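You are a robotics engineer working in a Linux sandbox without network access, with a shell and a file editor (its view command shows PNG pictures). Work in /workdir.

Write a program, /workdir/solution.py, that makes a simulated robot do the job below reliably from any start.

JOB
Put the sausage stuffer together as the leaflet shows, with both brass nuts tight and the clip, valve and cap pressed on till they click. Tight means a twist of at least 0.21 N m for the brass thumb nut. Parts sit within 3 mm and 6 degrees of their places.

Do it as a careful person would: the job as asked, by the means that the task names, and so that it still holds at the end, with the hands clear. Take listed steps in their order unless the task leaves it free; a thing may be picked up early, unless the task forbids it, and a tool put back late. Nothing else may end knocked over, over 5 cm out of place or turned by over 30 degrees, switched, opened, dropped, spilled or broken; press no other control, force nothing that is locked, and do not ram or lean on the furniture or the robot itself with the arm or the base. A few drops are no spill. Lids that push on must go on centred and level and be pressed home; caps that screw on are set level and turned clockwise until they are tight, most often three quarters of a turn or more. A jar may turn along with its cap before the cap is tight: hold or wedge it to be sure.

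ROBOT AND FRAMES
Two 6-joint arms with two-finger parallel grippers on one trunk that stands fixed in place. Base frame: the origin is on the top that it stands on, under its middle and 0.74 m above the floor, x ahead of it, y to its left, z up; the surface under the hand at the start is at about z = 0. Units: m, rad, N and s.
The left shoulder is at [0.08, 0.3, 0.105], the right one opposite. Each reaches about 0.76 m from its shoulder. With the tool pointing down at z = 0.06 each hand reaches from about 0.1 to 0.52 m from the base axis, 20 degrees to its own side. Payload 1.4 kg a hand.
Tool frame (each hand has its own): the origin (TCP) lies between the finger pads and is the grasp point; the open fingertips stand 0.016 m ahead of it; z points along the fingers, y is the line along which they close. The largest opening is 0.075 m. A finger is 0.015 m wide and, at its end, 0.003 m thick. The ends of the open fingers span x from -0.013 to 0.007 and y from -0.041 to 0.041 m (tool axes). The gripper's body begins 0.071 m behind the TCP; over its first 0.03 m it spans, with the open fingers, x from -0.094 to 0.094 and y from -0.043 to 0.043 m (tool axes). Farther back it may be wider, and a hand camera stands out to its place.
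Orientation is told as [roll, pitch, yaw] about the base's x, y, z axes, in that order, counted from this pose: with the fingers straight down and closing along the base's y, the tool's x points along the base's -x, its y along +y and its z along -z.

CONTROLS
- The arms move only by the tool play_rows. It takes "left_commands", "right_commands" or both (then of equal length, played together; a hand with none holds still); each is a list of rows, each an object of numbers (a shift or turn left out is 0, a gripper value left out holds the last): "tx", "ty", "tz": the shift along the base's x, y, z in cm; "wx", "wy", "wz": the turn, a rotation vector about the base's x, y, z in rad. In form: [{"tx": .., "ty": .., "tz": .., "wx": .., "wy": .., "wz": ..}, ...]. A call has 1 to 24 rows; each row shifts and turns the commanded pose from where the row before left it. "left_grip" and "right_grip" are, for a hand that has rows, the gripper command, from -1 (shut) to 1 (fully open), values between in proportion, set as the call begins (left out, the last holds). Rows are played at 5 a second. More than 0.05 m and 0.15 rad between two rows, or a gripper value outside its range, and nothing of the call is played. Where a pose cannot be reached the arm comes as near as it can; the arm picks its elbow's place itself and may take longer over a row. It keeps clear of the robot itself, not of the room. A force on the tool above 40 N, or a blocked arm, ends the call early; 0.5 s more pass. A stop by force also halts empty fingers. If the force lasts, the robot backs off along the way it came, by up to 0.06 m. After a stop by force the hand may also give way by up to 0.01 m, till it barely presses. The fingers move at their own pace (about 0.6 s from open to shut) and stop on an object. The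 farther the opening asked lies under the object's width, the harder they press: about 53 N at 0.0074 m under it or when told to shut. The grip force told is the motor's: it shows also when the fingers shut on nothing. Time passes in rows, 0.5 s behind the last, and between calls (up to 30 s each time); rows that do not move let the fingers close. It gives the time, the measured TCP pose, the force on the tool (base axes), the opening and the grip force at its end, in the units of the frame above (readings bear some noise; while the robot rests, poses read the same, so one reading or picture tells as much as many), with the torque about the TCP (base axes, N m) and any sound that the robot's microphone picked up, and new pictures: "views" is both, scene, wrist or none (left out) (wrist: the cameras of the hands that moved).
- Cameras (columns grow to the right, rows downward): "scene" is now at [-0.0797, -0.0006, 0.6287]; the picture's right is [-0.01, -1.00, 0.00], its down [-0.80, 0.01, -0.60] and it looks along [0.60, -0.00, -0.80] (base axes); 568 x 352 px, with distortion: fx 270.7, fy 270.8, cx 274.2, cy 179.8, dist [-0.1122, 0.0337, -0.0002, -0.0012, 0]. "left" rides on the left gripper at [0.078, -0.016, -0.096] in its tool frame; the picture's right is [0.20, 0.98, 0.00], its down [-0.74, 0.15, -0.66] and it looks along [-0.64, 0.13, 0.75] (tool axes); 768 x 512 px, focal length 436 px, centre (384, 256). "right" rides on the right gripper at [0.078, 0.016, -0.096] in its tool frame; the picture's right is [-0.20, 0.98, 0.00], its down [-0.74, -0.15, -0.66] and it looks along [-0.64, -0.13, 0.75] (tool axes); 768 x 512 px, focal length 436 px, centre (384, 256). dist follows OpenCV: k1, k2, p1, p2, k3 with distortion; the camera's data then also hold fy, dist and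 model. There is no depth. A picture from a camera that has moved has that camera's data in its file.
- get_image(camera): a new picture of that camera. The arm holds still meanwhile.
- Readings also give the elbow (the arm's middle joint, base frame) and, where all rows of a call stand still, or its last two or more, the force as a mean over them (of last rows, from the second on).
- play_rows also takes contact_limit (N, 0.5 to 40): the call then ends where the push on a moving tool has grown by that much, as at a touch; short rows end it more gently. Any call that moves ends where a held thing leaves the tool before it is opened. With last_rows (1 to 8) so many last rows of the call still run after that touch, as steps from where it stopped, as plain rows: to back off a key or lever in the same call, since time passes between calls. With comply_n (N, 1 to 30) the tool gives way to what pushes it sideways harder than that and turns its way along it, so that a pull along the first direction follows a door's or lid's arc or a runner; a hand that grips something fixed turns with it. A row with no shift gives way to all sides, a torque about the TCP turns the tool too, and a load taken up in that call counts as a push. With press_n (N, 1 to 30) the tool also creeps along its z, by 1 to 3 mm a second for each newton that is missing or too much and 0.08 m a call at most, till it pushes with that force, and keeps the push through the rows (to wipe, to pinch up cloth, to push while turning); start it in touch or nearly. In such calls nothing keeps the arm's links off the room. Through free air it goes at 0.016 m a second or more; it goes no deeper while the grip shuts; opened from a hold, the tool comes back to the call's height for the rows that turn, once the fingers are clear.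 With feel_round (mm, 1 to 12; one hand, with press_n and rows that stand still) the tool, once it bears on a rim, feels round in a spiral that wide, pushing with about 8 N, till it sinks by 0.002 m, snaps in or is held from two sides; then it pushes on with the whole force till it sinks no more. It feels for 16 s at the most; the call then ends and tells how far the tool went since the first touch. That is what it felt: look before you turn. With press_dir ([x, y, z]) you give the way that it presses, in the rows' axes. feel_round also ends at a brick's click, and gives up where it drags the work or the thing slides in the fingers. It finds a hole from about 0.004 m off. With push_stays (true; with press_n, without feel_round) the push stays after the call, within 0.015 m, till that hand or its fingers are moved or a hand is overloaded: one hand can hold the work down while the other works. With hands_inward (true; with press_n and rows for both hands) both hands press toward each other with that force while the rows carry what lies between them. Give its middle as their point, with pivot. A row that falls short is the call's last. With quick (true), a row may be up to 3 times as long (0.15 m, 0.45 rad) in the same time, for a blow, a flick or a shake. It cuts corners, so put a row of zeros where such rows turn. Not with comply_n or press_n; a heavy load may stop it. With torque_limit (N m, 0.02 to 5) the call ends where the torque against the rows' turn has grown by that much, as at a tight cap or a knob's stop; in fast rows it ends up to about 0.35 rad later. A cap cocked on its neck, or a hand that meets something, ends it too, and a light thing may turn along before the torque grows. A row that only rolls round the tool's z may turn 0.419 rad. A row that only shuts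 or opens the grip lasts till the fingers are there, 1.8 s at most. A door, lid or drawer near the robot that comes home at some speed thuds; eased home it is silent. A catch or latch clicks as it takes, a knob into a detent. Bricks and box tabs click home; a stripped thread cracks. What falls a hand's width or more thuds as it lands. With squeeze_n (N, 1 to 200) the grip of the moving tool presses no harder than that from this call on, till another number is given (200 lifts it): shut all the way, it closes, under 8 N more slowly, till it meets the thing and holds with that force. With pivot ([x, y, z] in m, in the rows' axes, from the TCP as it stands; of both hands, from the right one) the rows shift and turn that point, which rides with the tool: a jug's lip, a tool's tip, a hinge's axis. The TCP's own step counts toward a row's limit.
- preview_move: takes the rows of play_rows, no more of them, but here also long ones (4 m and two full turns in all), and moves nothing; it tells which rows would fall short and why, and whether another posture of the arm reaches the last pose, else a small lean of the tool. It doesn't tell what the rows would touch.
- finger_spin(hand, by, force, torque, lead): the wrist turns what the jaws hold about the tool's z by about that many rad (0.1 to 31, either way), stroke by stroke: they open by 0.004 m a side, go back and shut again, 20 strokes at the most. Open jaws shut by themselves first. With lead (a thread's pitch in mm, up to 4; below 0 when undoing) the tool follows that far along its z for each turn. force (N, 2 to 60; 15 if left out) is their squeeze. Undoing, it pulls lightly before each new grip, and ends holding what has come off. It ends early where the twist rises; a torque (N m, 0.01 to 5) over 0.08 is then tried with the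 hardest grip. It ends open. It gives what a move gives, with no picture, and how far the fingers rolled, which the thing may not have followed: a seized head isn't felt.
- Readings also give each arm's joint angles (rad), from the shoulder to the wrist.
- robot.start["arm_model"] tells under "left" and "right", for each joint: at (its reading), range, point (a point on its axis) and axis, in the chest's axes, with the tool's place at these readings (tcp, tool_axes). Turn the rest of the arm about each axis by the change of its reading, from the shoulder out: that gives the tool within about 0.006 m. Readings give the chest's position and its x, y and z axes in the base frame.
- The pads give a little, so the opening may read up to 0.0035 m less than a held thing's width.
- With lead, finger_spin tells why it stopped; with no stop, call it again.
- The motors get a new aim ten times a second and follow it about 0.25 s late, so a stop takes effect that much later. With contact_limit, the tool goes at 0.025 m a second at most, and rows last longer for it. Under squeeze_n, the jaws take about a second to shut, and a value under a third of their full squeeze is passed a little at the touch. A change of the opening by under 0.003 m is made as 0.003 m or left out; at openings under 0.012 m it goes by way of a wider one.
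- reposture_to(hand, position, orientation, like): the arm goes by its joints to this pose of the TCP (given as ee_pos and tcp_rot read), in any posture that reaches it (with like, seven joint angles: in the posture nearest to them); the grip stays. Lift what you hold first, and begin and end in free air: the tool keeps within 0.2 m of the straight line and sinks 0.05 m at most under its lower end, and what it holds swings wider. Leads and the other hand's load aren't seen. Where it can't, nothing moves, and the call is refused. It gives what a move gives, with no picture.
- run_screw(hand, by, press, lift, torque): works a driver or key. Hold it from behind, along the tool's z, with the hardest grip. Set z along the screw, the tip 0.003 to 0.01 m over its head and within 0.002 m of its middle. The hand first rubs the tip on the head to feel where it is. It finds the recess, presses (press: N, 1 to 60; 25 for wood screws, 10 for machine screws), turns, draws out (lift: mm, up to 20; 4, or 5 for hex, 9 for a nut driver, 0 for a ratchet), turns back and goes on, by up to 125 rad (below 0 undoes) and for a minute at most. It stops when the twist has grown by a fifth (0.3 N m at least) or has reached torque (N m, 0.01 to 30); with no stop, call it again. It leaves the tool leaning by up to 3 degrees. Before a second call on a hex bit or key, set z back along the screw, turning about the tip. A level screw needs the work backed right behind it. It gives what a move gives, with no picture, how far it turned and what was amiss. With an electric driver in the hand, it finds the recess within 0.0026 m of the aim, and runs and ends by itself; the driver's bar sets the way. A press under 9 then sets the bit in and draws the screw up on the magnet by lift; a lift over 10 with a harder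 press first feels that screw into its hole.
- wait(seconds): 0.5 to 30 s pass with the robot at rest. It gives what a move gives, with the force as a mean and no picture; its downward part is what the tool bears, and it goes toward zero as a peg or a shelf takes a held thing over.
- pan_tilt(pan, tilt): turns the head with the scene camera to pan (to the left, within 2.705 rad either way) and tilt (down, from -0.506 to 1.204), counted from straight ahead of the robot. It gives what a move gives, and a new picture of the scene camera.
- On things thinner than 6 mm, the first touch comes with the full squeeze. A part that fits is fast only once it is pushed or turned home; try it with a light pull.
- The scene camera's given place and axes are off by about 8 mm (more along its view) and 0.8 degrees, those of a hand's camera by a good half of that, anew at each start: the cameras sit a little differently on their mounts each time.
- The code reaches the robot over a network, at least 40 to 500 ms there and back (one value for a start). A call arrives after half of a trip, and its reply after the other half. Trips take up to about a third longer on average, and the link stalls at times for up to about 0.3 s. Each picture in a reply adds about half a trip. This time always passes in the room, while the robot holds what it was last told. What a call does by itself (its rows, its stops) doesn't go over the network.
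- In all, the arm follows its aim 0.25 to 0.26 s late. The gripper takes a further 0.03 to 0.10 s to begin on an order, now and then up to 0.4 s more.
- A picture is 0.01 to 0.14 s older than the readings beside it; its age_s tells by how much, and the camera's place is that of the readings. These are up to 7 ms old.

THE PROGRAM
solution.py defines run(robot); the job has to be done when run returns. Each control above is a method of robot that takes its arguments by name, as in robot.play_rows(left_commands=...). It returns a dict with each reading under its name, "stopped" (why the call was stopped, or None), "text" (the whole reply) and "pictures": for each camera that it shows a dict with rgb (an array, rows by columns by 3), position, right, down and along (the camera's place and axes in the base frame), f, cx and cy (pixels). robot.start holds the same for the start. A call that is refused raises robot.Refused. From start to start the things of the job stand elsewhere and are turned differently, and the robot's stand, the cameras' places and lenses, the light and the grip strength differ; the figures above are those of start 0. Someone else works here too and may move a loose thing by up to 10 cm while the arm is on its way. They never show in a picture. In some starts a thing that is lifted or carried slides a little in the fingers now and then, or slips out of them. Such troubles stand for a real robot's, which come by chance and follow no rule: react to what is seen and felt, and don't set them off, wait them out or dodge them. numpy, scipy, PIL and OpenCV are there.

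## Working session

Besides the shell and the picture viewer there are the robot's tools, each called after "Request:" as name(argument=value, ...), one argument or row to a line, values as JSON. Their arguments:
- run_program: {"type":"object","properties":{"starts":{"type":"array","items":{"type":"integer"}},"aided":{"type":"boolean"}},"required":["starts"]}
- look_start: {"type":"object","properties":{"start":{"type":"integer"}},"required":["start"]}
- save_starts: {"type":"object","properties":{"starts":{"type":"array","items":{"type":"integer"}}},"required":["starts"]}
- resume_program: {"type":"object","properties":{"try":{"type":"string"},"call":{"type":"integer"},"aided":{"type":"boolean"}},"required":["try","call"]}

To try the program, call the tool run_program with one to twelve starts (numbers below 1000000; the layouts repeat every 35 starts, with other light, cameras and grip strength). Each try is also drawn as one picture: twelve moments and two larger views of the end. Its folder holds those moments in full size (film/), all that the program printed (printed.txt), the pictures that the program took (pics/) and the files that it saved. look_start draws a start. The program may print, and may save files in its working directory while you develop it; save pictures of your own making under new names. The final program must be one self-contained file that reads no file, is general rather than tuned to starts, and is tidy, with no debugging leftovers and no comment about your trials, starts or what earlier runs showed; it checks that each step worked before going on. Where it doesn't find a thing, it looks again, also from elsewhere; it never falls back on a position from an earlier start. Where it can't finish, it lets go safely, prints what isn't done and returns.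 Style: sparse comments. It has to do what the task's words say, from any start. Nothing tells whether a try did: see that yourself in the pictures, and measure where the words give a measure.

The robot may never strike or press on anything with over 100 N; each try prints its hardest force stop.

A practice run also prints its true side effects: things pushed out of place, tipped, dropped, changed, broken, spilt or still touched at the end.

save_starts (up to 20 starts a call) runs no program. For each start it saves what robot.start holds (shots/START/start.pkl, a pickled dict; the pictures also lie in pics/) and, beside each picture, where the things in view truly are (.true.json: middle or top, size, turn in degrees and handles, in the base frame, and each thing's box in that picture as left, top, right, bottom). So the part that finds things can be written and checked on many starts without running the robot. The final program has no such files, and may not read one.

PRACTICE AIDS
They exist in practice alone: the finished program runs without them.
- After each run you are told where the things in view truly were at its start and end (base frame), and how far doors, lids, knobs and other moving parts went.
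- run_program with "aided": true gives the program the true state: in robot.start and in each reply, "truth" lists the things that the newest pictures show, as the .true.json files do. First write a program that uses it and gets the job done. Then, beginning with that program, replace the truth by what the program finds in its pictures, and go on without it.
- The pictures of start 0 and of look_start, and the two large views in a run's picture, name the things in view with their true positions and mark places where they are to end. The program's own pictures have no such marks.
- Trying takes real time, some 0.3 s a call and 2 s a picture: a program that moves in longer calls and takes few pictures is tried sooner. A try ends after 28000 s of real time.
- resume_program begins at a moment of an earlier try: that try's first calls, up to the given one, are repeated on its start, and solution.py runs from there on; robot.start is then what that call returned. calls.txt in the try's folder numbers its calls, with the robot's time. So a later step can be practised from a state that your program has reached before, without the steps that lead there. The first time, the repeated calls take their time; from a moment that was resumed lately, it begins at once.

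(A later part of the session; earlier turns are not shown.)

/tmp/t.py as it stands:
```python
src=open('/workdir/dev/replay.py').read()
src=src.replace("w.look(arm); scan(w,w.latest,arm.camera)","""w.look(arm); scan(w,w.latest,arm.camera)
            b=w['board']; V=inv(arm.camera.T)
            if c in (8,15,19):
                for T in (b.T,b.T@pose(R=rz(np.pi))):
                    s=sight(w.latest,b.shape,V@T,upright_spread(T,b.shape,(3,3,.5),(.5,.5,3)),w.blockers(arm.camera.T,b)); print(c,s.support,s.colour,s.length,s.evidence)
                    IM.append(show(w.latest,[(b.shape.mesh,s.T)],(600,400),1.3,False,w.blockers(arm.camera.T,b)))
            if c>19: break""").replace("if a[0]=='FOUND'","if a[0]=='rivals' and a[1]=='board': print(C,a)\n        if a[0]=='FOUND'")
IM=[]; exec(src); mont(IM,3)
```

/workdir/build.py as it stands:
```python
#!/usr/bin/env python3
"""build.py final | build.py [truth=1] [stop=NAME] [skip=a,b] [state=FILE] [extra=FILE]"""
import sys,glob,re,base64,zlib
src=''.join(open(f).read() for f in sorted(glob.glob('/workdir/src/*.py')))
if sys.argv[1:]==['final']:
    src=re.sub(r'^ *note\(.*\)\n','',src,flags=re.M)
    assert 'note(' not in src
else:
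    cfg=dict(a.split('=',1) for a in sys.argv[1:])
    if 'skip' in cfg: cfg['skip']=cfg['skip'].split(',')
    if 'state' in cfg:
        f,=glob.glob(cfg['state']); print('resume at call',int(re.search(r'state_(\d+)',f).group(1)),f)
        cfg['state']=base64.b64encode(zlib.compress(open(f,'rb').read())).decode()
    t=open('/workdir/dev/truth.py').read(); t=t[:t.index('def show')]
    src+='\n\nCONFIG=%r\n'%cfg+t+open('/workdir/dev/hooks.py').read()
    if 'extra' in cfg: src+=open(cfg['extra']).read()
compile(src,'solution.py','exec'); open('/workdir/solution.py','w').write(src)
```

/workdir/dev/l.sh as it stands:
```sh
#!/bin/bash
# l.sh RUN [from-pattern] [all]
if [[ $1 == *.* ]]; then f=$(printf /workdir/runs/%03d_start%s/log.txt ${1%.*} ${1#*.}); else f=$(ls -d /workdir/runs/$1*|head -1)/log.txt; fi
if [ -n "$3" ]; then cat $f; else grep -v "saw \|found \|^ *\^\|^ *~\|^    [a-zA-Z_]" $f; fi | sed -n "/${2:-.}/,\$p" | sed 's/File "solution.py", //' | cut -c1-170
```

Request:
run_program(
  starts=[455,457,458,461,463,466,468,469,470,472,473,474],
)

```text
start 455: the program ran to its end; ended at 2170 s after 1164 calls; force stops 0; side effects: none; picture: runs/046_start455/film.png
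truly, at the start (base frame, m): stuffer frame middle [0.425, 0.046, 0.086], turned -2.0 degrees; drip pan middle [0.255, 0.012, 0.007], turned -5.0 degrees; filled barrel middle [0.467, 0.246, 0.048], turned -77.0 degrees; stuffing horn middle [0.379, 0.367, 0.012], turned -93.0 degrees; piston middle [0.237, 0.126, 0.018], turned 121.0 degrees; gear yoke middle [0.262, -0.166, 0.023], turned -84.0 degrees; toothed rod middle [0.438, -0.12, 0.075], turned -90.0 degrees; crank middle [0.324, -0.339, 0.01], turned -69.0 degrees; horn clip middle [0.311, 0.419, 0.009], turned -173.0 degrees; air valve middle [0.5, -0.181, 0.007], turned -84.0 degrees; brass thumb nut middle [0.537, -0.255, 0.009], turned 56.0 degrees; brass thumb nut middle [0.363, -0.104, 0.009], turned 28.0 degrees; rod cap middle [0.361, -0.167, 0.011], turned 161.0 degrees; parts board middle [0.438, -0.225, 0.017], turned -90.0 degrees; drying arm middle [0.398, -0.497, 0.019], turned -90.0 degrees; drying arm middle [0.438, -0.497, 0.019], turned -90.0 degrees
truly, at the end (base frame, m): stuffer frame middle [0.425, 0.046, 0.086], turned -2.0 degrees; drip pan middle [0.422, -0.024, 0.022], turned -2.0 degrees; filled barrel middle [0.427, 0.084, 0.063], turned -3.0 degrees; stuffing horn middle [0.424, 0.003, 0.037], turned -2.0 degrees; piston middle [0.427, 0.091, 0.106], turned -1.0 degrees; gear yoke middle [0.426, 0.068, 0.168], turned -2.0 degrees; toothed rod middle [0.427, 0.091, 0.165], turned -121.0 degrees; crank middle [0.475, 0.013, 0.17], turned -2.0 degrees; horn clip middle [0.425, 0.042, 0.056], turned -3.0 degrees; air valve middle [0.452, 0.091, 0.112], turned -95.0 degrees; brass thumb nut middle [0.497, 0.088, 0.164], turned 8.0 degrees; brass thumb nut middle [0.357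, 0.094, 0.164], turned -50.0 degrees; rod cap middle [0.427, 0.091, 0.23], turned -139.0 degrees; drying arm middle [0.278, -0.497, 0.019], turned -90.0 degrees; drying arm middle [0.318, -0.497, 0.019], turned -90.0 degrees; drying arm middle [0.358, -0.497, 0.019], turned -90.0 degrees
survey 195s 12 views
calls 1164 robot 2170s real 5169s cpu 415s MB 561

start 457: the program ran to its end; ended at 2587 s after 1314 calls; force stops 0; side effects: none; picture: runs/046_start457/film.png
truly, at the start (base frame, m): stuffer frame middle [0.373, 0.139, 0.086], turned -90.0 degrees; drip pan middle [0.193, 0.186, 0.007], turned 72.0 degrees; filled barrel middle [0.35, 0.322, 0.048], turned -86.0 degrees; stuffing horn middle [0.183, 0.357, 0.012], turned -106.0 degrees; piston middle [0.435, 0.456, 0.018], turned 3.0 degrees; gear yoke middle [0.235, -0.037, 0.023], turned -166.0 degrees; toothed rod middle [0.438, -0.02, 0.075], turned -90.0 degrees; crank middle [0.335, -0.241, 0.01], turned -12.0 degrees; horn clip middle [0.148, 0.466, 0.009], turned -54.0 degrees; air valve middle [0.512, -0.229, 0.007], turned -81.0 degrees; brass thumb nut middle [0.377, -0.022, 0.009], turned -69.0 degrees; brass thumb nut middle [0.345, -0.138, 0.009], turned -150.0 degrees; rod cap middle [0.639, -0.167, 0.011], turned 132.0 degrees; drying arm middle [0.398, -0.397, 0.019], turned -90.0 degrees; drying arm middle [0.438, -0.397, 0.019], turned -90.0 degrees; drying arm middle [0.358, -0.397, 0.019], turned -90.0 degrees
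truly, at the end (base frame, m): stuffer frame middle [0.373, 0.139, 0.086], turned -90.0 degrees; drip pan middle [0.303, 0.139, 0.022], turned 90.0 degrees; filled barrel middle [0.412, 0.139, 0.063], turned -88.0 degrees; stuffing horn middle [0.331, 0.137, 0.037], turned -89.0 degrees; piston middle [0.418, 0.14, 0.106], turned -87.0 degrees; gear yoke middle [0.394, 0.14, 0.167], turned -90.0 degrees; toothed rod middle [0.418, 0.14, 0.165], turned -90.0 degrees; crank middle [0.341, 0.089, 0.17], turned -90.0 degrees; horn clip middle [0.37, 0.138, 0.056], turned -88.0 degrees; air valve middle [0.419, 0.115, 0.111], turned 25.0 degrees; brass thumb nut middle [0.418, 0.069, 0.164], turned 4.0 degrees; brass thumb nut middle [0.417, 0.209, 0.164], turned -93.0 degrees; rod cap middle [0.418, 0.14, 0.23], turned 154.0 degrees; drying arm middle [0.278, -0.397, 0.019], turned -90.0 degrees; drying arm middle [0.318, -0.397, 0.019], turned -90.0 degrees; drying arm middle [0.358, -0.397, 0.019], turned -90.0 degrees
survey 400s 23 views
calls 1314 robot 2587s real 5808s cpu 523s MB 561

start 458: the program ran to its end; ended at 2507 s after 1372 calls; force stops 0; side effects: none; picture: runs/046_start458/film.png
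truly, at the start (base frame, m): stuffer frame middle [0.411, 0.058, 0.086], turned -92.0 degrees; drip pan middle [0.311, 0.224, 0.007], turned -118.0 degrees; filled barrel middle [0.43, 0.242, 0.048], turned -123.0 degrees; stuffing horn middle [0.27, 0.318, 0.012], turned -111.0 degrees; piston middle [0.29, 0.42, 0.018], turned -160.0 degrees; gear yoke middle [0.147, 0.025, 0.023], turned -68.0 degrees; toothed rod middle [0.432, -0.118, 0.075], turned -92.0 degrees; crank middle [0.323, -0.106, 0.01], turned -104.0 degrees; horn clip middle [0.131, 0.183, 0.009], turned 159.0 degrees; air valve middle [0.419, -0.38, 0.007], turned 142.0 degrees; brass thumb nut middle [0.231, -0.152, 0.009], turned 43.0 degrees; brass thumb nut middle [0.433, -0.227, 0.019], turned 25.0 degrees; rod cap middle [0.503, -0.238, 0.011], turned -83.0 degrees; parts board middle [0.428, -0.223, 0.017], turned -92.0 degrees; drying arm middle [0.398, -0.497, 0.019], turned -90.0 degrees; drying arm middle [0.438, -0.497, 0.019], turned -90.0 degrees
truly, at the end (base frame, m): stuffer frame middle [0.411, 0.058, 0.086], turned -92.0 degrees; drip pan middle [0.341, 0.061, 0.022], turned -92.0 degrees; filled barrel middle [0.45, 0.056, 0.063], turned -91.0 degrees; stuffing horn middle [0.369, 0.058, 0.037], turned -91.0 degrees; piston middle [0.457, 0.056, 0.106], turned -91.0 degrees; gear yoke middle [0.433, 0.057, 0.168], turned -92.0 degrees; toothed rod middle [0.456, 0.055, 0.165], turned -107.0 degrees; crank middle [0.378, 0.008, 0.17], turned -92.0 degrees; horn clip middle [0.409, 0.057, 0.056], turned 88.0 degrees; air valve middle [0.456, 0.031, 0.111], turned -178.0 degrees; brass thumb nut middle [0.459, 0.126, 0.164], turned -31.0 degrees; brass thumb nut middle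 [0.453, -0.014, 0.164], turned 12.0 degrees; rod cap middle [0.456, 0.055, 0.23], turned -40.0 degrees; drying arm middle [0.278, -0.497, 0.019], turned -90.0 degrees; drying arm middle [0.318, -0.497, 0.019], turned -90.0 degrees; drying arm middle [0.358, -0.497, 0.019], turned -90.0 degrees
survey 229s 12 views
calls 1372 robot 2506s real 5992s cpu 469s MB 422

start 461: the program ran to its end; ended at 2742 s after 1474 calls; force stops 0; side effects: none; picture: runs/046_start461/film.png
truly, at the start (base frame, m): stuffer frame middle [0.375, 0.16, 0.086], turned -83.0 degrees; drip pan middle [0.164, 0.153, 0.007], turned 104.0 degrees; filled barrel middle [0.384, 0.334, 0.048], turned -102.0 degrees; piston middle [0.177, 0.298, 0.018], turned -82.0 degrees; gear yoke middle [0.295, -0.062, 0.023], turned 87.0 degrees; toothed rod middle [0.427, -0.003, 0.075], turned -92.0 degrees; crank middle [0.151, -0.172, 0.01], turned -135.0 degrees; air valve middle [0.445, -0.198, 0.017], turned 151.0 degrees; brass thumb nut middle [0.499, -0.023, 0.009], turned -178.0 degrees; brass thumb nut middle [0.544, -0.179, 0.009], turned 103.0 degrees; rod cap middle [0.499, -0.147, 0.011], turned 9.0 degrees; drying arm middle [0.398, -0.397, 0.019], turned -90.0 degrees; drying arm middle [0.438, -0.397, 0.019], turned -90.0 degrees; drying arm middle [0.358, -0.397, 0.019], turned -90.0 degrees; dowel rest middle [0.378, -0.397, 0.009], turned -90.0 degrees; drying arm middle [0.478, -0.397, 0.019], turned -90.0 degrees
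truly, at the end (base frame, m): stuffer frame middle [0.375, 0.16, 0.086], turned -83.0 degrees; drip pan middle [0.305, 0.152, 0.022], turned 97.0 degrees; filled barrel middle [0.412, 0.165, 0.063], turned -83.0 degrees; stuffing horn middle [0.331, 0.155, 0.037], turned -83.0 degrees; piston middle [0.419, 0.166, 0.106], turned -82.0 degrees; gear yoke middle [0.396, 0.164, 0.167], turned -83.0 degrees; toothed rod middle [0.418, 0.166, 0.165], turned -52.0 degrees; crank middle [0.349, 0.107, 0.17], turned -83.0 degrees; horn clip middle [0.371, 0.16, 0.056], turned 97.0 degrees; air valve middle [0.422, 0.142, 0.111], turned 101.0 degrees; brass thumb nut middle [0.428, 0.096, 0.164], turned 162.0 degrees; brass thumb nut middle [0.411, 0.235, 0.164], turned 32.0 degrees; rod cap middle [0.418, 0.166, 0.23], turned 62.0 degrees; drying arm middle [0.278, -0.397, 0.019], turned -90.0 degrees; drying arm middle [0.318, -0.397, 0.019], turned -90.0 degrees; drying arm middle [0.358, -0.397, 0.019], turned -90.0 degrees
survey 682s 47 views
calls 1474 robot 2742s real 5917s cpu 644s MB 551

start 463: the program ran to its end; ended at 2365 s after 1304 calls; force stops 0; side effects: none; picture: runs/046_start463/film.png
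truly, at the start (base frame, m): stuffer frame middle [0.388, 0.151, 0.086], turned -86.0 degrees; drip pan middle [0.188, 0.153, 0.007], turned 174.0 degrees; filled barrel middle [0.322, 0.317, 0.048], turned 179.0 degrees; piston middle [0.497, 0.453, 0.018], turned -26.0 degrees; gear yoke middle [0.25, -0.066, 0.023], turned 87.0 degrees; toothed rod middle [0.461, -0.011, 0.075], turned -93.0 degrees; crank middle [0.296, -0.241, 0.01], turned -22.0 degrees; horn clip middle [0.231, 0.236, 0.009], turned 20.0 degrees; air valve middle [0.437, -0.165, 0.017], turned -62.0 degrees; brass thumb nut middle [0.383, -0.117, 0.009], turned -62.0 degrees; brass thumb nut middle [0.384, -0.224, 0.009], turned -92.0 degrees; rod cap middle [0.543, -0.226, 0.011], turned -169.0 degrees; drying arm middle [0.398, -0.397, 0.019], turned -90.0 degrees; drying arm middle [0.438, -0.397, 0.019], turned -90.0 degrees; drying arm middle [0.358, -0.397, 0.019], turned -90.0 degrees; dowel rest middle [0.378, -0.397, 0.009], turned -90.0 degrees
truly, at the end (base frame, m): stuffer frame middle [0.388, 0.152, 0.086], turned -86.0 degrees; drip pan middle [0.318, 0.148, 0.022], turned 94.0 degrees; filled barrel middle [0.426, 0.153, 0.063], turned -87.0 degrees; stuffing horn middle [0.345, 0.149, 0.037], turned -87.0 degrees; piston middle [0.433, 0.154, 0.106], turned -85.0 degrees; gear yoke middle [0.411, 0.153, 0.168], turned -86.0 degrees; toothed rod middle [0.434, 0.154, 0.165], turned -88.0 degrees; crank middle [0.361, 0.099, 0.17], turned -86.0 degrees; horn clip middle [0.385, 0.151, 0.056], turned 92.0 degrees; air valve middle [0.435, 0.13, 0.111], turned 179.0 degrees; brass thumb nut middle [0.428, 0.224, 0.164], turned -49.0 degrees; brass thumb nut middle [0.438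, 0.085, 0.164], turned -113.0 degrees; rod cap middle [0.435, 0.154, 0.23], turned -164.0 degrees; drying arm middle [0.318, -0.397, 0.019], turned -90.0 degrees; drying arm middle [0.278, -0.397, 0.019], turned -90.0 degrees; drying arm middle [0.358, -0.397, 0.019], turned -90.0 degrees
survey 455s 32 views
calls 1304 robot 2365s real 5393s cpu 520s MB 561

start 466: the program ran to its end; ended at 2342 s after 1196 calls; force stops 0; side effects: none; picture: runs/046_start466/film.png
truly, at the start (base frame, m): stuffer frame middle [0.386, 0.054, 0.086], turned -90.0 degrees; drip pan middle [0.154, 0.134, 0.007], turned -105.0 degrees; filled barrel middle [0.414, 0.252, 0.048], turned -111.0 degrees; stuffing horn middle [0.21, 0.221, 0.012], turned -76.0 degrees; piston middle [0.397, 0.451, 0.018], turned -147.0 degrees; gear yoke middle [0.21, -0.231, 0.023], turned -92.0 degrees; toothed rod middle [0.451, -0.09, 0.075], turned -94.0 degrees; crank middle [0.311, -0.121, 0.01], turned 92.0 degrees; horn clip middle [0.279, 0.392, 0.009], turned -28.0 degrees; air valve middle [0.291, -0.237, 0.007], turned -41.0 degrees; brass thumb nut middle [0.388, -0.392, 0.009], turned 90.0 degrees; brass thumb nut middle [0.553, -0.289, 0.009], turned 22.0 degrees; rod cap middle [0.235, -0.112, 0.011], turned 73.0 degrees; parts board middle [0.445, -0.195, 0.017], turned -94.0 degrees; drying arm middle [0.398, -0.497, 0.019], turned -90.0 degrees; drying arm middle [0.438, -0.497, 0.019], turned -90.0 degrees
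truly, at the end (base frame, m): stuffer frame middle [0.386, 0.054, 0.086], turned -89.0 degrees; drip pan middle [0.316, 0.054, 0.022], turned -89.0 degrees; filled barrel middle [0.424, 0.054, 0.063], turned -91.0 degrees; stuffing horn middle [0.343, 0.056, 0.037], turned -91.0 degrees; piston middle [0.431, 0.054, 0.106], turned -89.0 degrees; gear yoke middle [0.408, 0.054, 0.168], turned -89.0 degrees; toothed rod middle [0.431, 0.054, 0.165], turned -134.0 degrees; crank middle [0.355, 0.003, 0.17], turned -89.0 degrees; horn clip middle [0.383, 0.055, 0.056], turned -91.0 degrees; air valve middle [0.431, 0.03, 0.111], turned -153.0 degrees; brass thumb nut middle [0.431, -0.016, 0.164], turned 114.0 degrees; brass thumb nut middle [0.43, 0.124, 0.164], turned -22.0 degrees; rod cap middle [0.431, 0.054, 0.23], turned 52.0 degrees; drying arm middle [0.278, -0.497, 0.019], turned -90.0 degrees; drying arm middle [0.318, -0.497, 0.019], turned -90.0 degrees; drying arm middle [0.358, -0.497, 0.019], turned -90.0 degrees
survey 261s 16 views
calls 1196 robot 2342s real 5599s cpu 430s MB 561

start 468: the program ran to its end; ended at 2096 s after 1209 calls; force stops 0; side effects: none; picture: runs/046_start468/film.png
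truly, at the start (base frame, m): stuffer frame middle [0.357, 0.164, 0.086], turned -95.0 degrees; drip pan middle [0.407, 0.453, 0.007], turned 114.0 degrees; filled barrel middle [0.587, 0.46, 0.048], turned 31.0 degrees; stuffing horn middle [0.242, 0.327, 0.012], turned -92.0 degrees; piston middle [0.159, 0.23, 0.018], turned 103.0 degrees; gear yoke middle [0.274, -0.094, 0.023], turned -81.0 degrees; toothed rod middle [0.446, -0.045, 0.075], turned -92.0 degrees; crank middle [0.613, -0.182, 0.01], turned 64.0 degrees; horn clip middle [0.299, 0.393, 0.009], turned -14.0 degrees; brass thumb nut middle [0.376, -0.025, 0.009], turned -23.0 degrees; brass thumb nut middle [0.474, -0.248, 0.019], turned -91.0 degrees; rod cap middle [0.336, -0.227, 0.011], turned -140.0 degrees; drying arm middle [0.398, -0.397, 0.019], turned -90.0 degrees; drying arm middle [0.438, -0.397, 0.019], turned -90.0 degrees; drying arm middle [0.358, -0.397, 0.019], turned -90.0 degrees; dowel rest middle [0.378, -0.397, 0.009], turned -90.0 degrees
truly, at the end (base frame, m): stuffer frame middle [0.357, 0.164, 0.086], turned -95.0 degrees; drip pan middle [0.286, 0.17, 0.022], turned 85.0 degrees; filled barrel middle [0.395, 0.161, 0.063], turned -93.0 degrees; stuffing horn middle [0.314, 0.165, 0.037], turned -93.0 degrees; piston middle [0.401, 0.161, 0.106], turned -91.0 degrees; gear yoke middle [0.378, 0.163, 0.168], turned -95.0 degrees; toothed rod middle [0.401, 0.161, 0.165], turned -111.0 degrees; crank middle [0.321, 0.116, 0.17], turned -95.0 degrees; horn clip middle [0.354, 0.163, 0.056], turned -92.0 degrees; air valve middle [0.401, 0.136, 0.111], turned -169.0 degrees; brass thumb nut middle [0.407, 0.23, 0.164], turned -15.0 degrees; brass thumb nut middle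 [0.396, 0.09, 0.164], turned -109.0 degrees; rod cap middle [0.401, 0.161, 0.23], turned -40.0 degrees; drying arm middle [0.278, -0.397, 0.019], turned -90.0 degrees; drying arm middle [0.318, -0.397, 0.019], turned -90.0 degrees; drying arm middle [0.358, -0.397, 0.019], turned -90.0 degrees
survey 312s 20 views
calls 1209 robot 2096s real 4869s cpu 454s MB 569

start 469: the program ran to its end; ended at 2789 s after 1586 calls; force stops 0; side effects: none; picture: runs/046_start469/film.png
truly, at the start (base frame, m): stuffer frame middle [0.364, -0.063, 0.086], turned 92.0 degrees; drip pan middle [0.176, -0.096, 0.007], turned 58.0 degrees; filled barrel middle [0.294, 0.126, 0.048], turned 86.0 degrees; stuffing horn middle [0.242, 0.236, 0.012], turned -54.0 degrees; piston middle [0.45, 0.211, 0.018], turned -73.0 degrees; gear yoke middle [0.215, -0.255, 0.023], turned 10.0 degrees; toothed rod middle [0.438, -0.22, 0.075], turned -90.0 degrees; horn clip middle [0.361, 0.292, 0.009], turned 51.0 degrees; air valve middle [0.241, -0.343, 0.007], turned -156.0 degrees; brass thumb nut middle [0.343, -0.348, 0.009], turned -92.0 degrees; brass thumb nut middle [0.526, -0.319, 0.009], turned 150.0 degrees; rod cap middle [0.402, 0.08, 0.011], turned -151.0 degrees; parts board middle [0.438, -0.325, 0.017], turned -90.0 degrees; broccoli rabe bundle middle [0.393, 0.455, 0.026], turned 50.0 degrees; broccoli rabe bundle middle [0.323, 0.455, 0.026], turned -20.0 degrees; serving board middle [0.323, 0.525, 0.006], turned -90.0 degrees
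truly, at the end (base frame, m): stuffer frame middle [0.364, -0.063, 0.086], turned 92.0 degrees; drip pan middle [0.434, -0.061, 0.022], turned 91.0 degrees; filled barrel middle [0.326, -0.065, 0.063], turned 92.0 degrees; piston middle [0.32, -0.065, 0.106], turned 91.0 degrees; gear yoke middle [0.343, -0.064, 0.168], turned 92.0 degrees; toothed rod middle [0.32, -0.064, 0.165], turned -133.0 degrees; crank middle [0.395, -0.011, 0.17], turned 92.0 degrees; horn clip middle [0.368, -0.064, 0.056], turned -87.0 degrees; air valve middle [0.319, -0.04, 0.111], turned -174.0 degrees; brass thumb nut middle [0.317, 0.005, 0.164], turned -32.0 degrees; brass thumb nut middle [0.322, -0.135, 0.164], turned 150.0 degrees; rod cap middle [0.32, -0.064, 0.23], turned -163.0 degrees; broccoli rabe bundle middle [0.323, 0.455, 0.026], turned -20.0 degrees; broccoli rabe bundle middle [0.253, 0.455, 0.026], turned -90.0 degrees; broccoli rabe bundle middle [0.393, 0.455, 0.026], turned 50.0 degrees; browned sausage middle [0.261, 0.565, 0.025], turned -87.0 degrees
survey 374s 21 views
calls 1586 robot 2789s real 6298s cpu 601s MB 579

start 470: the program ran to its end; ended at 2483 s after 1231 calls; force stops 0; side effects: none; picture: runs/046_start470/film.png
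truly, at the start (base frame, m): stuffer frame middle [0.368, 0.092, 0.086], turned -108.0 degrees; filled barrel middle [0.441, 0.275, 0.048], turned 179.0 degrees; stuffing horn middle [0.26, 0.264, 0.012], turned -60.0 degrees; piston middle [0.439, 0.425, 0.018], turned 66.0 degrees; gear yoke middle [0.243, -0.151, 0.023], turned 5.0 degrees; toothed rod middle [0.438, -0.12, 0.075], turned -90.0 degrees; crank middle [0.219, -0.349, 0.01], turned -141.0 degrees; horn clip middle [0.526, 0.308, 0.009], turned 76.0 degrees; air valve middle [0.49, -0.234, 0.007], turned -7.0 degrees; brass thumb nut middle [0.381, -0.159, 0.009], turned 137.0 degrees; brass thumb nut middle [0.547, -0.31, 0.009], turned 65.0 degrees; rod cap middle [0.548, -0.25, 0.011], turned -8.0 degrees; parts board middle [0.438, -0.225, 0.017], turned -90.0 degrees; drying arm middle [0.398, -0.497, 0.019], turned -90.0 degrees; drying arm middle [0.438, -0.497, 0.019], turned -90.0 degrees; drying arm middle [0.358, -0.497, 0.019], turned -90.0 degrees
truly, at the end (base frame, m): stuffer frame middle [0.368, 0.092, 0.086], turned -108.0 degrees; drip pan middle [0.302, 0.114, 0.022], turned -108.0 degrees; filled barrel middle [0.404, 0.079, 0.063], turned -110.0 degrees; stuffing horn middle [0.328, 0.107, 0.037], turned -110.0 degrees; piston middle [0.41, 0.077, 0.106], turned -110.0 degrees; gear yoke middle [0.389, 0.085, 0.168], turned -108.0 degrees; toothed rod middle [0.41, 0.077, 0.165], turned -126.0 degrees; crank middle [0.322, 0.053, 0.17], turned -108.0 degrees; horn clip middle [0.365, 0.094, 0.056], turned 70.0 degrees; air valve middle [0.402, 0.054, 0.111], turned 67.0 degrees; brass thumb nut middle [0.389, 0.011, 0.164], turned 143.0 degrees; brass thumb nut middle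 [0.433, 0.144, 0.164], turned 32.0 degrees; rod cap middle [0.41, 0.077, 0.23], turned 44.0 degrees; drying arm middle [0.278, -0.497, 0.019], turned -90.0 degrees; drying arm middle [0.318, -0.497, 0.019], turned -90.0 degrees; drying arm middle [0.358, -0.497, 0.019], turned -90.0 degrees
survey 303s 17 views
calls 1231 robot 2483s real 5694s cpu 421s MB 570

start 472: the program ran to its end; ended at 2533 s after 1340 calls; force stops 0; side effects: none; picture: runs/046_start472/film.png
truly, at the start (base frame, m): stuffer frame middle [0.392, 0.025, 0.086], turned -91.0 degrees; filled barrel middle [0.29, 0.216, 0.048], turned 41.0 degrees; stuffing horn middle [0.275, 0.345, 0.012], turned -86.0 degrees; piston middle [0.438, 0.285, 0.018], turned -61.0 degrees; gear yoke middle [0.181, -0.12, 0.023], turned 108.0 degrees; toothed rod middle [0.438, -0.12, 0.075], turned -90.0 degrees; crank middle [0.231, -0.289, 0.01], turned -142.0 degrees; horn clip middle [0.166, 0.269, 0.009], turned -178.0 degrees; air valve middle [0.51, -0.278, 0.007], turned -67.0 degrees; brass thumb nut middle [0.498, -0.18, 0.009], turned -1.0 degrees; brass thumb nut middle [0.336, -0.244, 0.009], turned 135.0 degrees; rod cap middle [0.346, -0.149, 0.011], turned 31.0 degrees; parts board middle [0.438, -0.225, 0.017], turned -90.0 degrees; drying arm middle [0.398, -0.497, 0.019], turned -90.0 degrees; drying arm middle [0.438, -0.497, 0.019], turned -90.0 degrees; drying arm middle [0.358, -0.497, 0.019], turned -90.0 degrees
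truly, at the end (base frame, m): stuffer frame middle [0.392, 0.025, 0.086], turned -91.0 degrees; drip pan middle [0.322, 0.027, 0.022], turned -91.0 degrees; filled barrel middle [0.43, 0.024, 0.063], turned -91.0 degrees; stuffing horn middle [0.349, 0.025, 0.037], turned -91.0 degrees; piston middle [0.437, 0.024, 0.106], turned -89.0 degrees; gear yoke middle [0.414, 0.025, 0.168], turned -92.0 degrees; toothed rod middle [0.437, 0.025, 0.165], turned -167.0 degrees; crank middle [0.359, -0.024, 0.17], turned -92.0 degrees; horn clip middle [0.389, 0.024, 0.056], turned 89.0 degrees; air valve middle [0.437, 0.0, 0.111], turned -171.0 degrees; brass thumb nut middle [0.438, 0.094, 0.164], turned -35.0 degrees; brass thumb nut middle [0.435, -0.046, 0.164], turned 120.0 degrees; rod cap middle [0.437, 0.025, 0.23], turned 34.0 degrees; drying arm middle [0.278, -0.497, 0.019], turned -90.0 degrees; drying arm middle [0.318, -0.497, 0.019], turned -90.0 degrees; drying arm middle [0.358, -0.497, 0.019], turned -90.0 degrees
survey 363s 21 views
calls 1340 robot 2533s real 5782s cpu 510s MB 561

start 473: the program ran to its end; ended at 2203 s after 1159 calls; force stops 0; side effects: none; picture: runs/046_start473/film.png
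truly, at the start (base frame, m): stuffer frame middle [0.411, -0.021, 0.086], turned -98.0 degrees; drip pan middle [0.215, 0.022, 0.007], turned -152.0 degrees; filled barrel middle [0.431, 0.196, 0.048], turned -150.0 degrees; stuffing horn middle [0.258, 0.258, 0.012], turned -65.0 degrees; piston middle [0.555, 0.228, 0.018], turned 159.0 degrees; gear yoke middle [0.261, -0.224, 0.023], turned 169.0 degrees; toothed rod middle [0.46, -0.188, 0.075], turned -91.0 degrees; crank middle [0.256, -0.386, 0.01], turned 157.0 degrees; horn clip middle [0.334, 0.134, 0.009], turned -75.0 degrees; air valve middle [0.523, -0.346, 0.007], turned 34.0 degrees; brass thumb nut middle [0.621, -0.304, 0.009], turned -108.0 degrees; rod cap middle [0.385, -0.197, 0.011], turned 113.0 degrees; parts board middle [0.458, -0.293, 0.017], turned -91.0 degrees; broccoli rabe bundle middle [0.393, 0.455, 0.026], turned 50.0 degrees; broccoli rabe bundle middle [0.323, 0.455, 0.026], turned -20.0 degrees; serving board middle [0.323, 0.525, 0.006], turned -90.0 degrees
truly, at the end (base frame, m): stuffer frame middle [0.411, -0.021, 0.086], turned -98.0 degrees; drip pan middle [0.342, -0.011, 0.022], turned 81.0 degrees; filled barrel middle [0.45, -0.026, 0.063], turned -100.0 degrees; stuffing horn middle [0.369, -0.013, 0.037], turned -99.0 degrees; piston middle [0.456, -0.027, 0.106], turned -99.0 degrees; gear yoke middle [0.432, -0.023, 0.167], turned -98.0 degrees; toothed rod middle [0.455, -0.027, 0.165], turned -23.0 degrees; crank middle [0.372, -0.066, 0.17], turned -98.0 degrees; horn clip middle [0.409, -0.019, 0.056], turned -100.0 degrees; air valve middle [0.452, -0.051, 0.111], turned -150.0 degrees; brass thumb nut middle [0.466, 0.042, 0.164], turned -171.0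 degrees; brass thumb nut middle [0.445, -0.097, 0.164], turned 21.0 degrees; rod cap middle [0.455, -0.027, 0.23], turned -156.0 degrees; broccoli rabe bundle middle [0.253, 0.455, 0.026], turned -90.0 degrees; broccoli rabe bundle middle [0.323, 0.455, 0.026], turned -20.0 degrees; broccoli rabe bundle middle [0.393, 0.455, 0.026], turned 50.0 degrees
survey 318s 18 views
calls 1159 robot 2203s real 5440s cpu 480s MB 425

start 474: the program ran to its end; ended at 2301 s after 1292 calls; force stops 0; side effects: none; picture: runs/046_start474/film.png
truly, at the start (base frame, m): stuffer frame middle [0.365, 0.038, 0.086], turned -93.0 degrees; drip pan middle [0.286, 0.243, 0.007], turned -13.0 degrees; filled barrel middle [0.445, 0.239, 0.048], turned 177.0 degrees; stuffing horn middle [0.283, 0.367, 0.012], turned -108.0 degrees; piston middle [0.416, 0.399, 0.018], turned 113.0 degrees; gear yoke middle [0.265, -0.147, 0.023], turned 3.0 degrees; toothed rod middle [0.413, -0.11, 0.075], turned -87.0 degrees; crank middle [0.244, -0.285, 0.01], turned -7.0 degrees; air valve middle [0.212, -0.032, 0.007], turned 58.0 degrees; brass thumb nut middle [0.574, -0.156, 0.009], turned -31.0 degrees; brass thumb nut middle [0.4, -0.268, 0.019], turned -32.0 degrees; rod cap middle [0.338, -0.347, 0.011], turned 116.0 degrees; parts board middle [0.419, -0.215, 0.017], turned -87.0 degrees; drying arm middle [0.398, -0.497, 0.019], turned -90.0 degrees; drying arm middle [0.438, -0.497, 0.019], turned -90.0 degrees; drying arm middle [0.358, -0.497, 0.019], turned -90.0 degrees
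truly, at the end (base frame, m): stuffer frame middle [0.365, 0.038, 0.086], turned -93.0 degrees; drip pan middle [0.294, 0.042, 0.022], turned -93.0 degrees; filled barrel middle [0.403, 0.036, 0.063], turned -91.0 degrees; stuffing horn middle [0.322, 0.038, 0.037], turned -91.0 degrees; piston middle [0.41, 0.035, 0.106], turned -89.0 degrees; gear yoke middle [0.387, 0.037, 0.168], turned -93.0 degrees; toothed rod middle [0.409, 0.035, 0.165], turned -48.0 degrees; crank middle [0.33, -0.011, 0.17], turned -93.0 degrees; horn clip middle [0.362, 0.037, 0.056], turned 89.0 degrees; air valve middle [0.41, 0.011, 0.111], turned 169.0 degrees; brass thumb nut middle [0.405, -0.035, 0.164], turned -34.0 degrees; brass thumb nut middle [0.414, 0.105, 0.164], turned -17.0 degrees; rod cap middle [0.409, 0.035, 0.23], turned 132.0 degrees; drying arm middle [0.278, -0.497, 0.019], turned -90.0 degrees; drying arm middle [0.318, -0.497, 0.019], turned -90.0 degrees; drying arm middle [0.358, -0.497, 0.019], turned -90.0 degrees
survey 261s 17 views
calls 1292 robot 2301s real 5394s cpu 447s MB 570
```

```bash
cd /workdir; python3 dev/t.py 46 | cut -c1-600; for d in runs/046_*; do echo -n "$d snaps $(grep -c 'heard:.*\(snap\|click\)' $d/log.txt) other: $(grep -o 'heard:[^/]*' $d/log.txt | grep -v 'snap' | sort | uniq -c | tr '\n' ' ') torque: "; awk '/=====/{if(t!="")printf "%s ",t; t=""} / turned /{gsub(/[\[\]]/," "); t=$8} END{print ""}' $d/log.txt; done
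```

```text
455 | second nut:#770 LOST nut; #770 nut is not where it was; #770 LOST nut || 
457 | barrel:#240 barrel did not come up: stopped in row; #240 LOST barrel; horn:#346 left arm was stopped on its way: stopp; #346 LOST horn || 
458 | horn:#238 left arm would meet robot || 
461 | #138 LOST barrel; #240 LOST crank; piston:#637 left arm would meet robot || 
463 | #213 LOST cap; horn:#333 there is no way to take horn; second nut:#902 fingers did not get round nut || 
466 | drip pan:#122 pan is not where it was; #122 LOST pan || 
468 | barrel:#221 barrel lies otherwise than planned for; #240 fingers did not get round barrel; horn:#390 right arm would meet robot || 
469 | barrel:#608 in hand barrel has slipped out; #608 barrel has slipped out; #608 LOST barrel; crank:#1515 in hand there is no free path; #1515 there is no free path || 
470 |  || 
472 | drip pan:#232 in hand pan jams; #232 pan jams; clip:#476 LOST clip; #476 clip is not where it was; #476 LOST clip; piston:#563 piston lies otherwise than planned for; crank:#1260 right arm would meet robot || 
473 |  || 
474 | barrel:#305 in hand barrel does not go in; #305 barrel does not go in || 
runs/046_start455 snaps 3 other:  torque: 0.66 0.41 
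runs/046_start457 snaps 3 other:  torque: 0.6 0.8 
runs/046_start458 snaps 3 other:  torque: fall 0.42 0.71 
runs/046_start461 snaps 3 other:  torque: 0.49 0.66 
runs/046_start463 snaps 3 other:  torque: 0.42 0.81 
runs/046_start466 snaps 3 other:  torque: 0.86 0.65 
runs/046_start468 snaps 3 other:  torque: fall 0.67 0.87 
runs/046_start469 snaps 3 other:  torque: 0.64 0.69 
runs/046_start470 snaps 3 other:  torque: 0.33 0.64 
runs/046_start472 snaps 3 other:  torque: 0.58 0.57 
runs/046_start473 snaps 3 other:  torque: 0.54 0.35 
runs/046_start474 snaps 3 other:  torque: 0.79 0.45 
```

View /workdir/runs/046_start469/film.png

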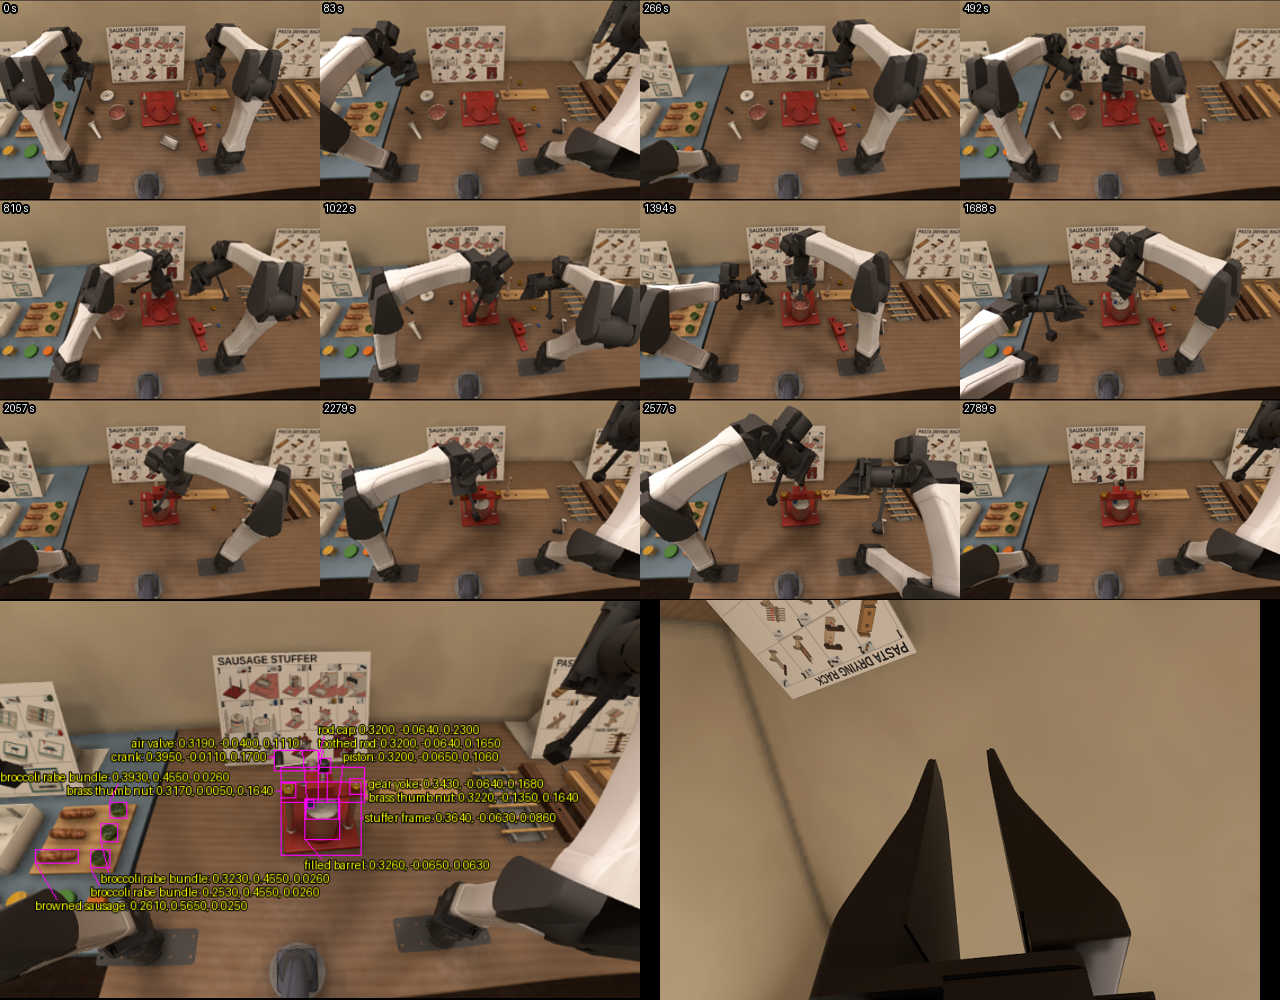

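```bash
cd /workdir && grep "saw horn" runs/046_start469/log.txt | tail -2; for r in 470 473 455 463; do echo == $r; grep "turned \|=====.*nut\|===== rod" runs/046_start$r/log.txt | awk '/=====/{print ""; print; next} {gsub(/[\[\]]/," "); printf "%s:%s ", $4,$8}' | cut -c1-900; done
```

```text
#720 1250s       saw horn sup 0.89 col 0.77 len 164 sur 0.1  [0.1 0.0 -0.1 | -0.1 0.0 0.2]
#721 1250s       saw horn sup 0.79 col 0.38 len 255 sur 0.3  [-0.0 0.3 0.5 | 0.1 -0.1 0.0]
== 470

#731 1330s ===== first nut
17:0.06 17:0.11 17:0.1 17:0.06 17:0.11 17:0.07 17:0.06 17:0.09 17:0.07 17:0.08 17:0.09 17:0.1 17:0.09 17:0.11 17:0.09 17:0.08 17:0.08 17:0.18 3:0.49 6:0.33 
#897 1780s ===== second nut
17:0.11 17:0.1 17:0.09 17:0.09 17:0.12 17:0.14 17:0.14 17:0.11 17:0.05 17:0.11 17:0.13 17:0.1 17:0.11 17:0.08 17:0.12 17:0.04 17:0.09 17:0.24 3:0.45 6:0.64 
#1034 2136s ===== rod
== 473

#628 1123s ===== first nut
14:0.09 14:0.07 14:0.11 14:0.09 14:0.1 14:0.09 14:0.11 14:0.03 14:0.1 14:0.12 14:0.11 14:0.13 14:0.11 14:0.09 14:0.1 14:0.09 14:0.1 14:0.1 14:0.1 14:0.07 14:0.1 14:0.25 3:0.51 6:0.54 
#789 1517s ===== second nut
14:0.05 14:0.04 14:0.09 14:0.09 14:0.07 14:0.08 14:0.1 14:0.09 14:0.12 14:0.07 14:0.06 14:0.09 14:0.06 14:0.06 14:0.1 14:0.08 14:0.09 14:0.13 14:0.04 14:0.08 14:0.08 14:0.21 3:0.54 6:0.35 
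#943 1880s ===== rod
== 455

#588 1015s ===== first nut
18:0.07 18:0.08 18:0.06 18:0.09 18:0.1 18:0.07 18:0.09 18:0.1 18:0.09 18:0.07 18:0.1 18:0.07 18:0.1 18:0.1 18:0.07 18:0.09 3:0.09 6:0.11 9:0.44 12:0.31 15:0.46 18:0.66 
#725 1356s ===== second nut
8:0.1 8:0.1 8:0.1 8:0.12 8:0.1 8:0.13 8:0.1 8:0.07 8:0.09 8:0.14 8:0.12 8:0.1 8:0.09 8:0.08 8:0.07 8:0.14 8:0.09 8:0.07 8:0.12 8:0.07 8:0.11 8:0.09 8:0.05 8:0.12 8:0.09 8:0.12 8:0.12 8:0.09 8:0.09 8:0.12 8:0.1 8:0.12 8:0.11 8:0.07 8:0.12 8:0.1 3:0.12 6:0.66 8:0.41 
#1002 1930s ===== rod
== 463

#756 1269s ===== first nut
18:0.09 18:0.09 18:0.06 18:0.07 18:0.09 18:0.08 18:0.05 18:0.06 18:0.1 18:0.06 18:0.07 18:0.1 18:0.1 18:0.08 18:0.12 18:0.03 3:0.12 6:0.07 9:0.58 12:0.42 
#888 1596s ===== second nut
15:0.04 15:0.09 15:0.08 15:0.09 15:0.05 15:0.08 15:0.08 15:0.08 15:0.11 15:0.07 15:0.11 15:0.1 15:0.04 15:0.06 15:0.08 15:0.09 15:0.09 15:0.09 15:0.1 15:0. 3:0.29 5:0.9 9:-0.05 3:0.56 5:0.81 
#1075 2014s ===== rod
```

```bash
cd /workdir && dev/l.sh 46.457 "= barrel" | grep -v "search\|cand\|rub \|ribbed\|fits" | sed -n 1,50p | cut -c1-200
```

```text
#222 483s ===== barrel
#223 483s move barrel left False 
#233 503s pick barrel [-0.1 0.2 0.1 | -0.0 -0.0 -0.1] opening 30.20
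#235 506s pick barrel [0.4 0.1 -0.3 | -1.1 0.0 -1.4] opening 30.20
#237 510s at grasp [-0.25  0.19 -0.16]
#238 511s width 3.40 2.20
#239 514s    reply: stopped in row 7 (left hand): the held thing left the tool; the commanded pose is now the measured one
#240 515s TROUBLE the barrel did not come up: stopped in row 7 (left hand): the held thing left the tool; the commanded pose is now the measured one
#240 515s LOST barrel
#246 523s       MISSED piston sup 0.27 col 0.07 len 345 sur 0.3  
#246 523s FOUND barrel [327.55 327.46  47.47] sup 0.50 col 0.61 len 1733 sur 1.8 0
#251 538s inspect barrel left
#252 538s move barrel left False 
#258 548s pick barrel [0.2 0.1 -0.1 | -0.0 -0.0 -0.0] opening 30.20
#260 551s pick barrel [1.1 0.5 -0.7 | 1.1 0.0 1.3] opening 30.20
#263 557s at grasp [ 0.51  0.67 -0.73]
#264 558s width 3.70 2.20
#280 588s look barrel [4.2 -6.9 37.7 | -1.4 -0.4 -1.4]
#283 596s look barrel [1.6 -0.4 18.9 | 0.0 -0.5 -0.2]
#286 604s look barrel [0.9 -1.0 14.3 | -0.2 -0.2 0.1]
#287 609s    reply: stopped in row 4 (left hand): the force on the tool changed by as much as was asked
#290 610s look barrel [1.8 0.6 13.5 | -0.0 -0.3 0.2]
#290 610s probe in by -1.52
#305 637s look barrel [3.5 1.0 12.9 | -0.4 -1.1 0.9]
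#305 637s coaxed 11 [3.5 1.0 12.9 | -0.4 -1.1 0.9]
#309 644s look barrel [-1.3 1.1 19.5 | 0.0 0.1 0.2]
#312 649s look barrel [-0.8 -0.7 15.2 | -0.1 0.3 0.0]
#315 655s look barrel [-0.3 -0.4 5.6 | 0.2 -0.1 -0.1]
#315 655s probe in by 6.40
#318 659s look barrel [0.0 -0.3 -0.3 | 0.1 -0.1 -0.1]
#318 659s slid -0.30
#322 666s look barrel [0.1 -0.3 -0.4 | 0.0 -0.1 -0.1]
#322 666s ===== horn
#323 666s move horn left True 
#333 689s pick horn [-0.3 0.2 0.0 | -0.0 -0.0 0.1] opening 23.00
#335 692s       MISSED piston sup 0.00 col 0.00 len 0 sur 0.0  
#335 692s pick horn [-0.2 -0.1 0.0 | 0.0 -0.1 0.2] opening 23.00
#337 697s at grasp [0.81 0.14 0.48]
#338 698s width 14.60 16
#345 714s    reply: stopped in row 4 (left hand): the held thing left the tool; the commanded pose is now the measured one
#346 716s TROUBLE the left arm was stopped on its way: stopped in row 4 (left hand): the held thing left the tool; the commanded pose is now the measured one
#346 716s LOST horn
#353 726s FOUND horn [161.64 114.83  11.9 ] sup 0.79 col 0.91 len 571 sur 0.2 0
#357 740s inspect horn left
#358 740s move horn left False 
#365 756s       regain frame sup 0.53 col 0.27 len 806 sur 2.7  
#365 756s       MISSED frame sup 0.38 col 0.31 len 856 sur 16.8  
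#365 756s pick horn [-0.0 0.4 0.1 | 0.1 -0.2 0.1] opening 31.00
#367 761s pick horn [-0.1 0.4 0.6 | 0.2 -0.2 -0.0] opening 31.00
#369 765s at grasp [0.47 0.49 0.52]
```

```bash
cd /workdir && ls && ./build.py final && python3 dev/undef.py; awk 'length>120' solution.py | head; wc -l solution.py; grep -n "note(\|open(\|pickle\|truth\|\.save\|imwrite" solution.py | head -20
```

```text
build.py
dev
pics
runs
shots
solution.py
src
start0
tab.py
undefined set()
once ['__getitem__', '__matmul__'] []
3054 solution.py
```

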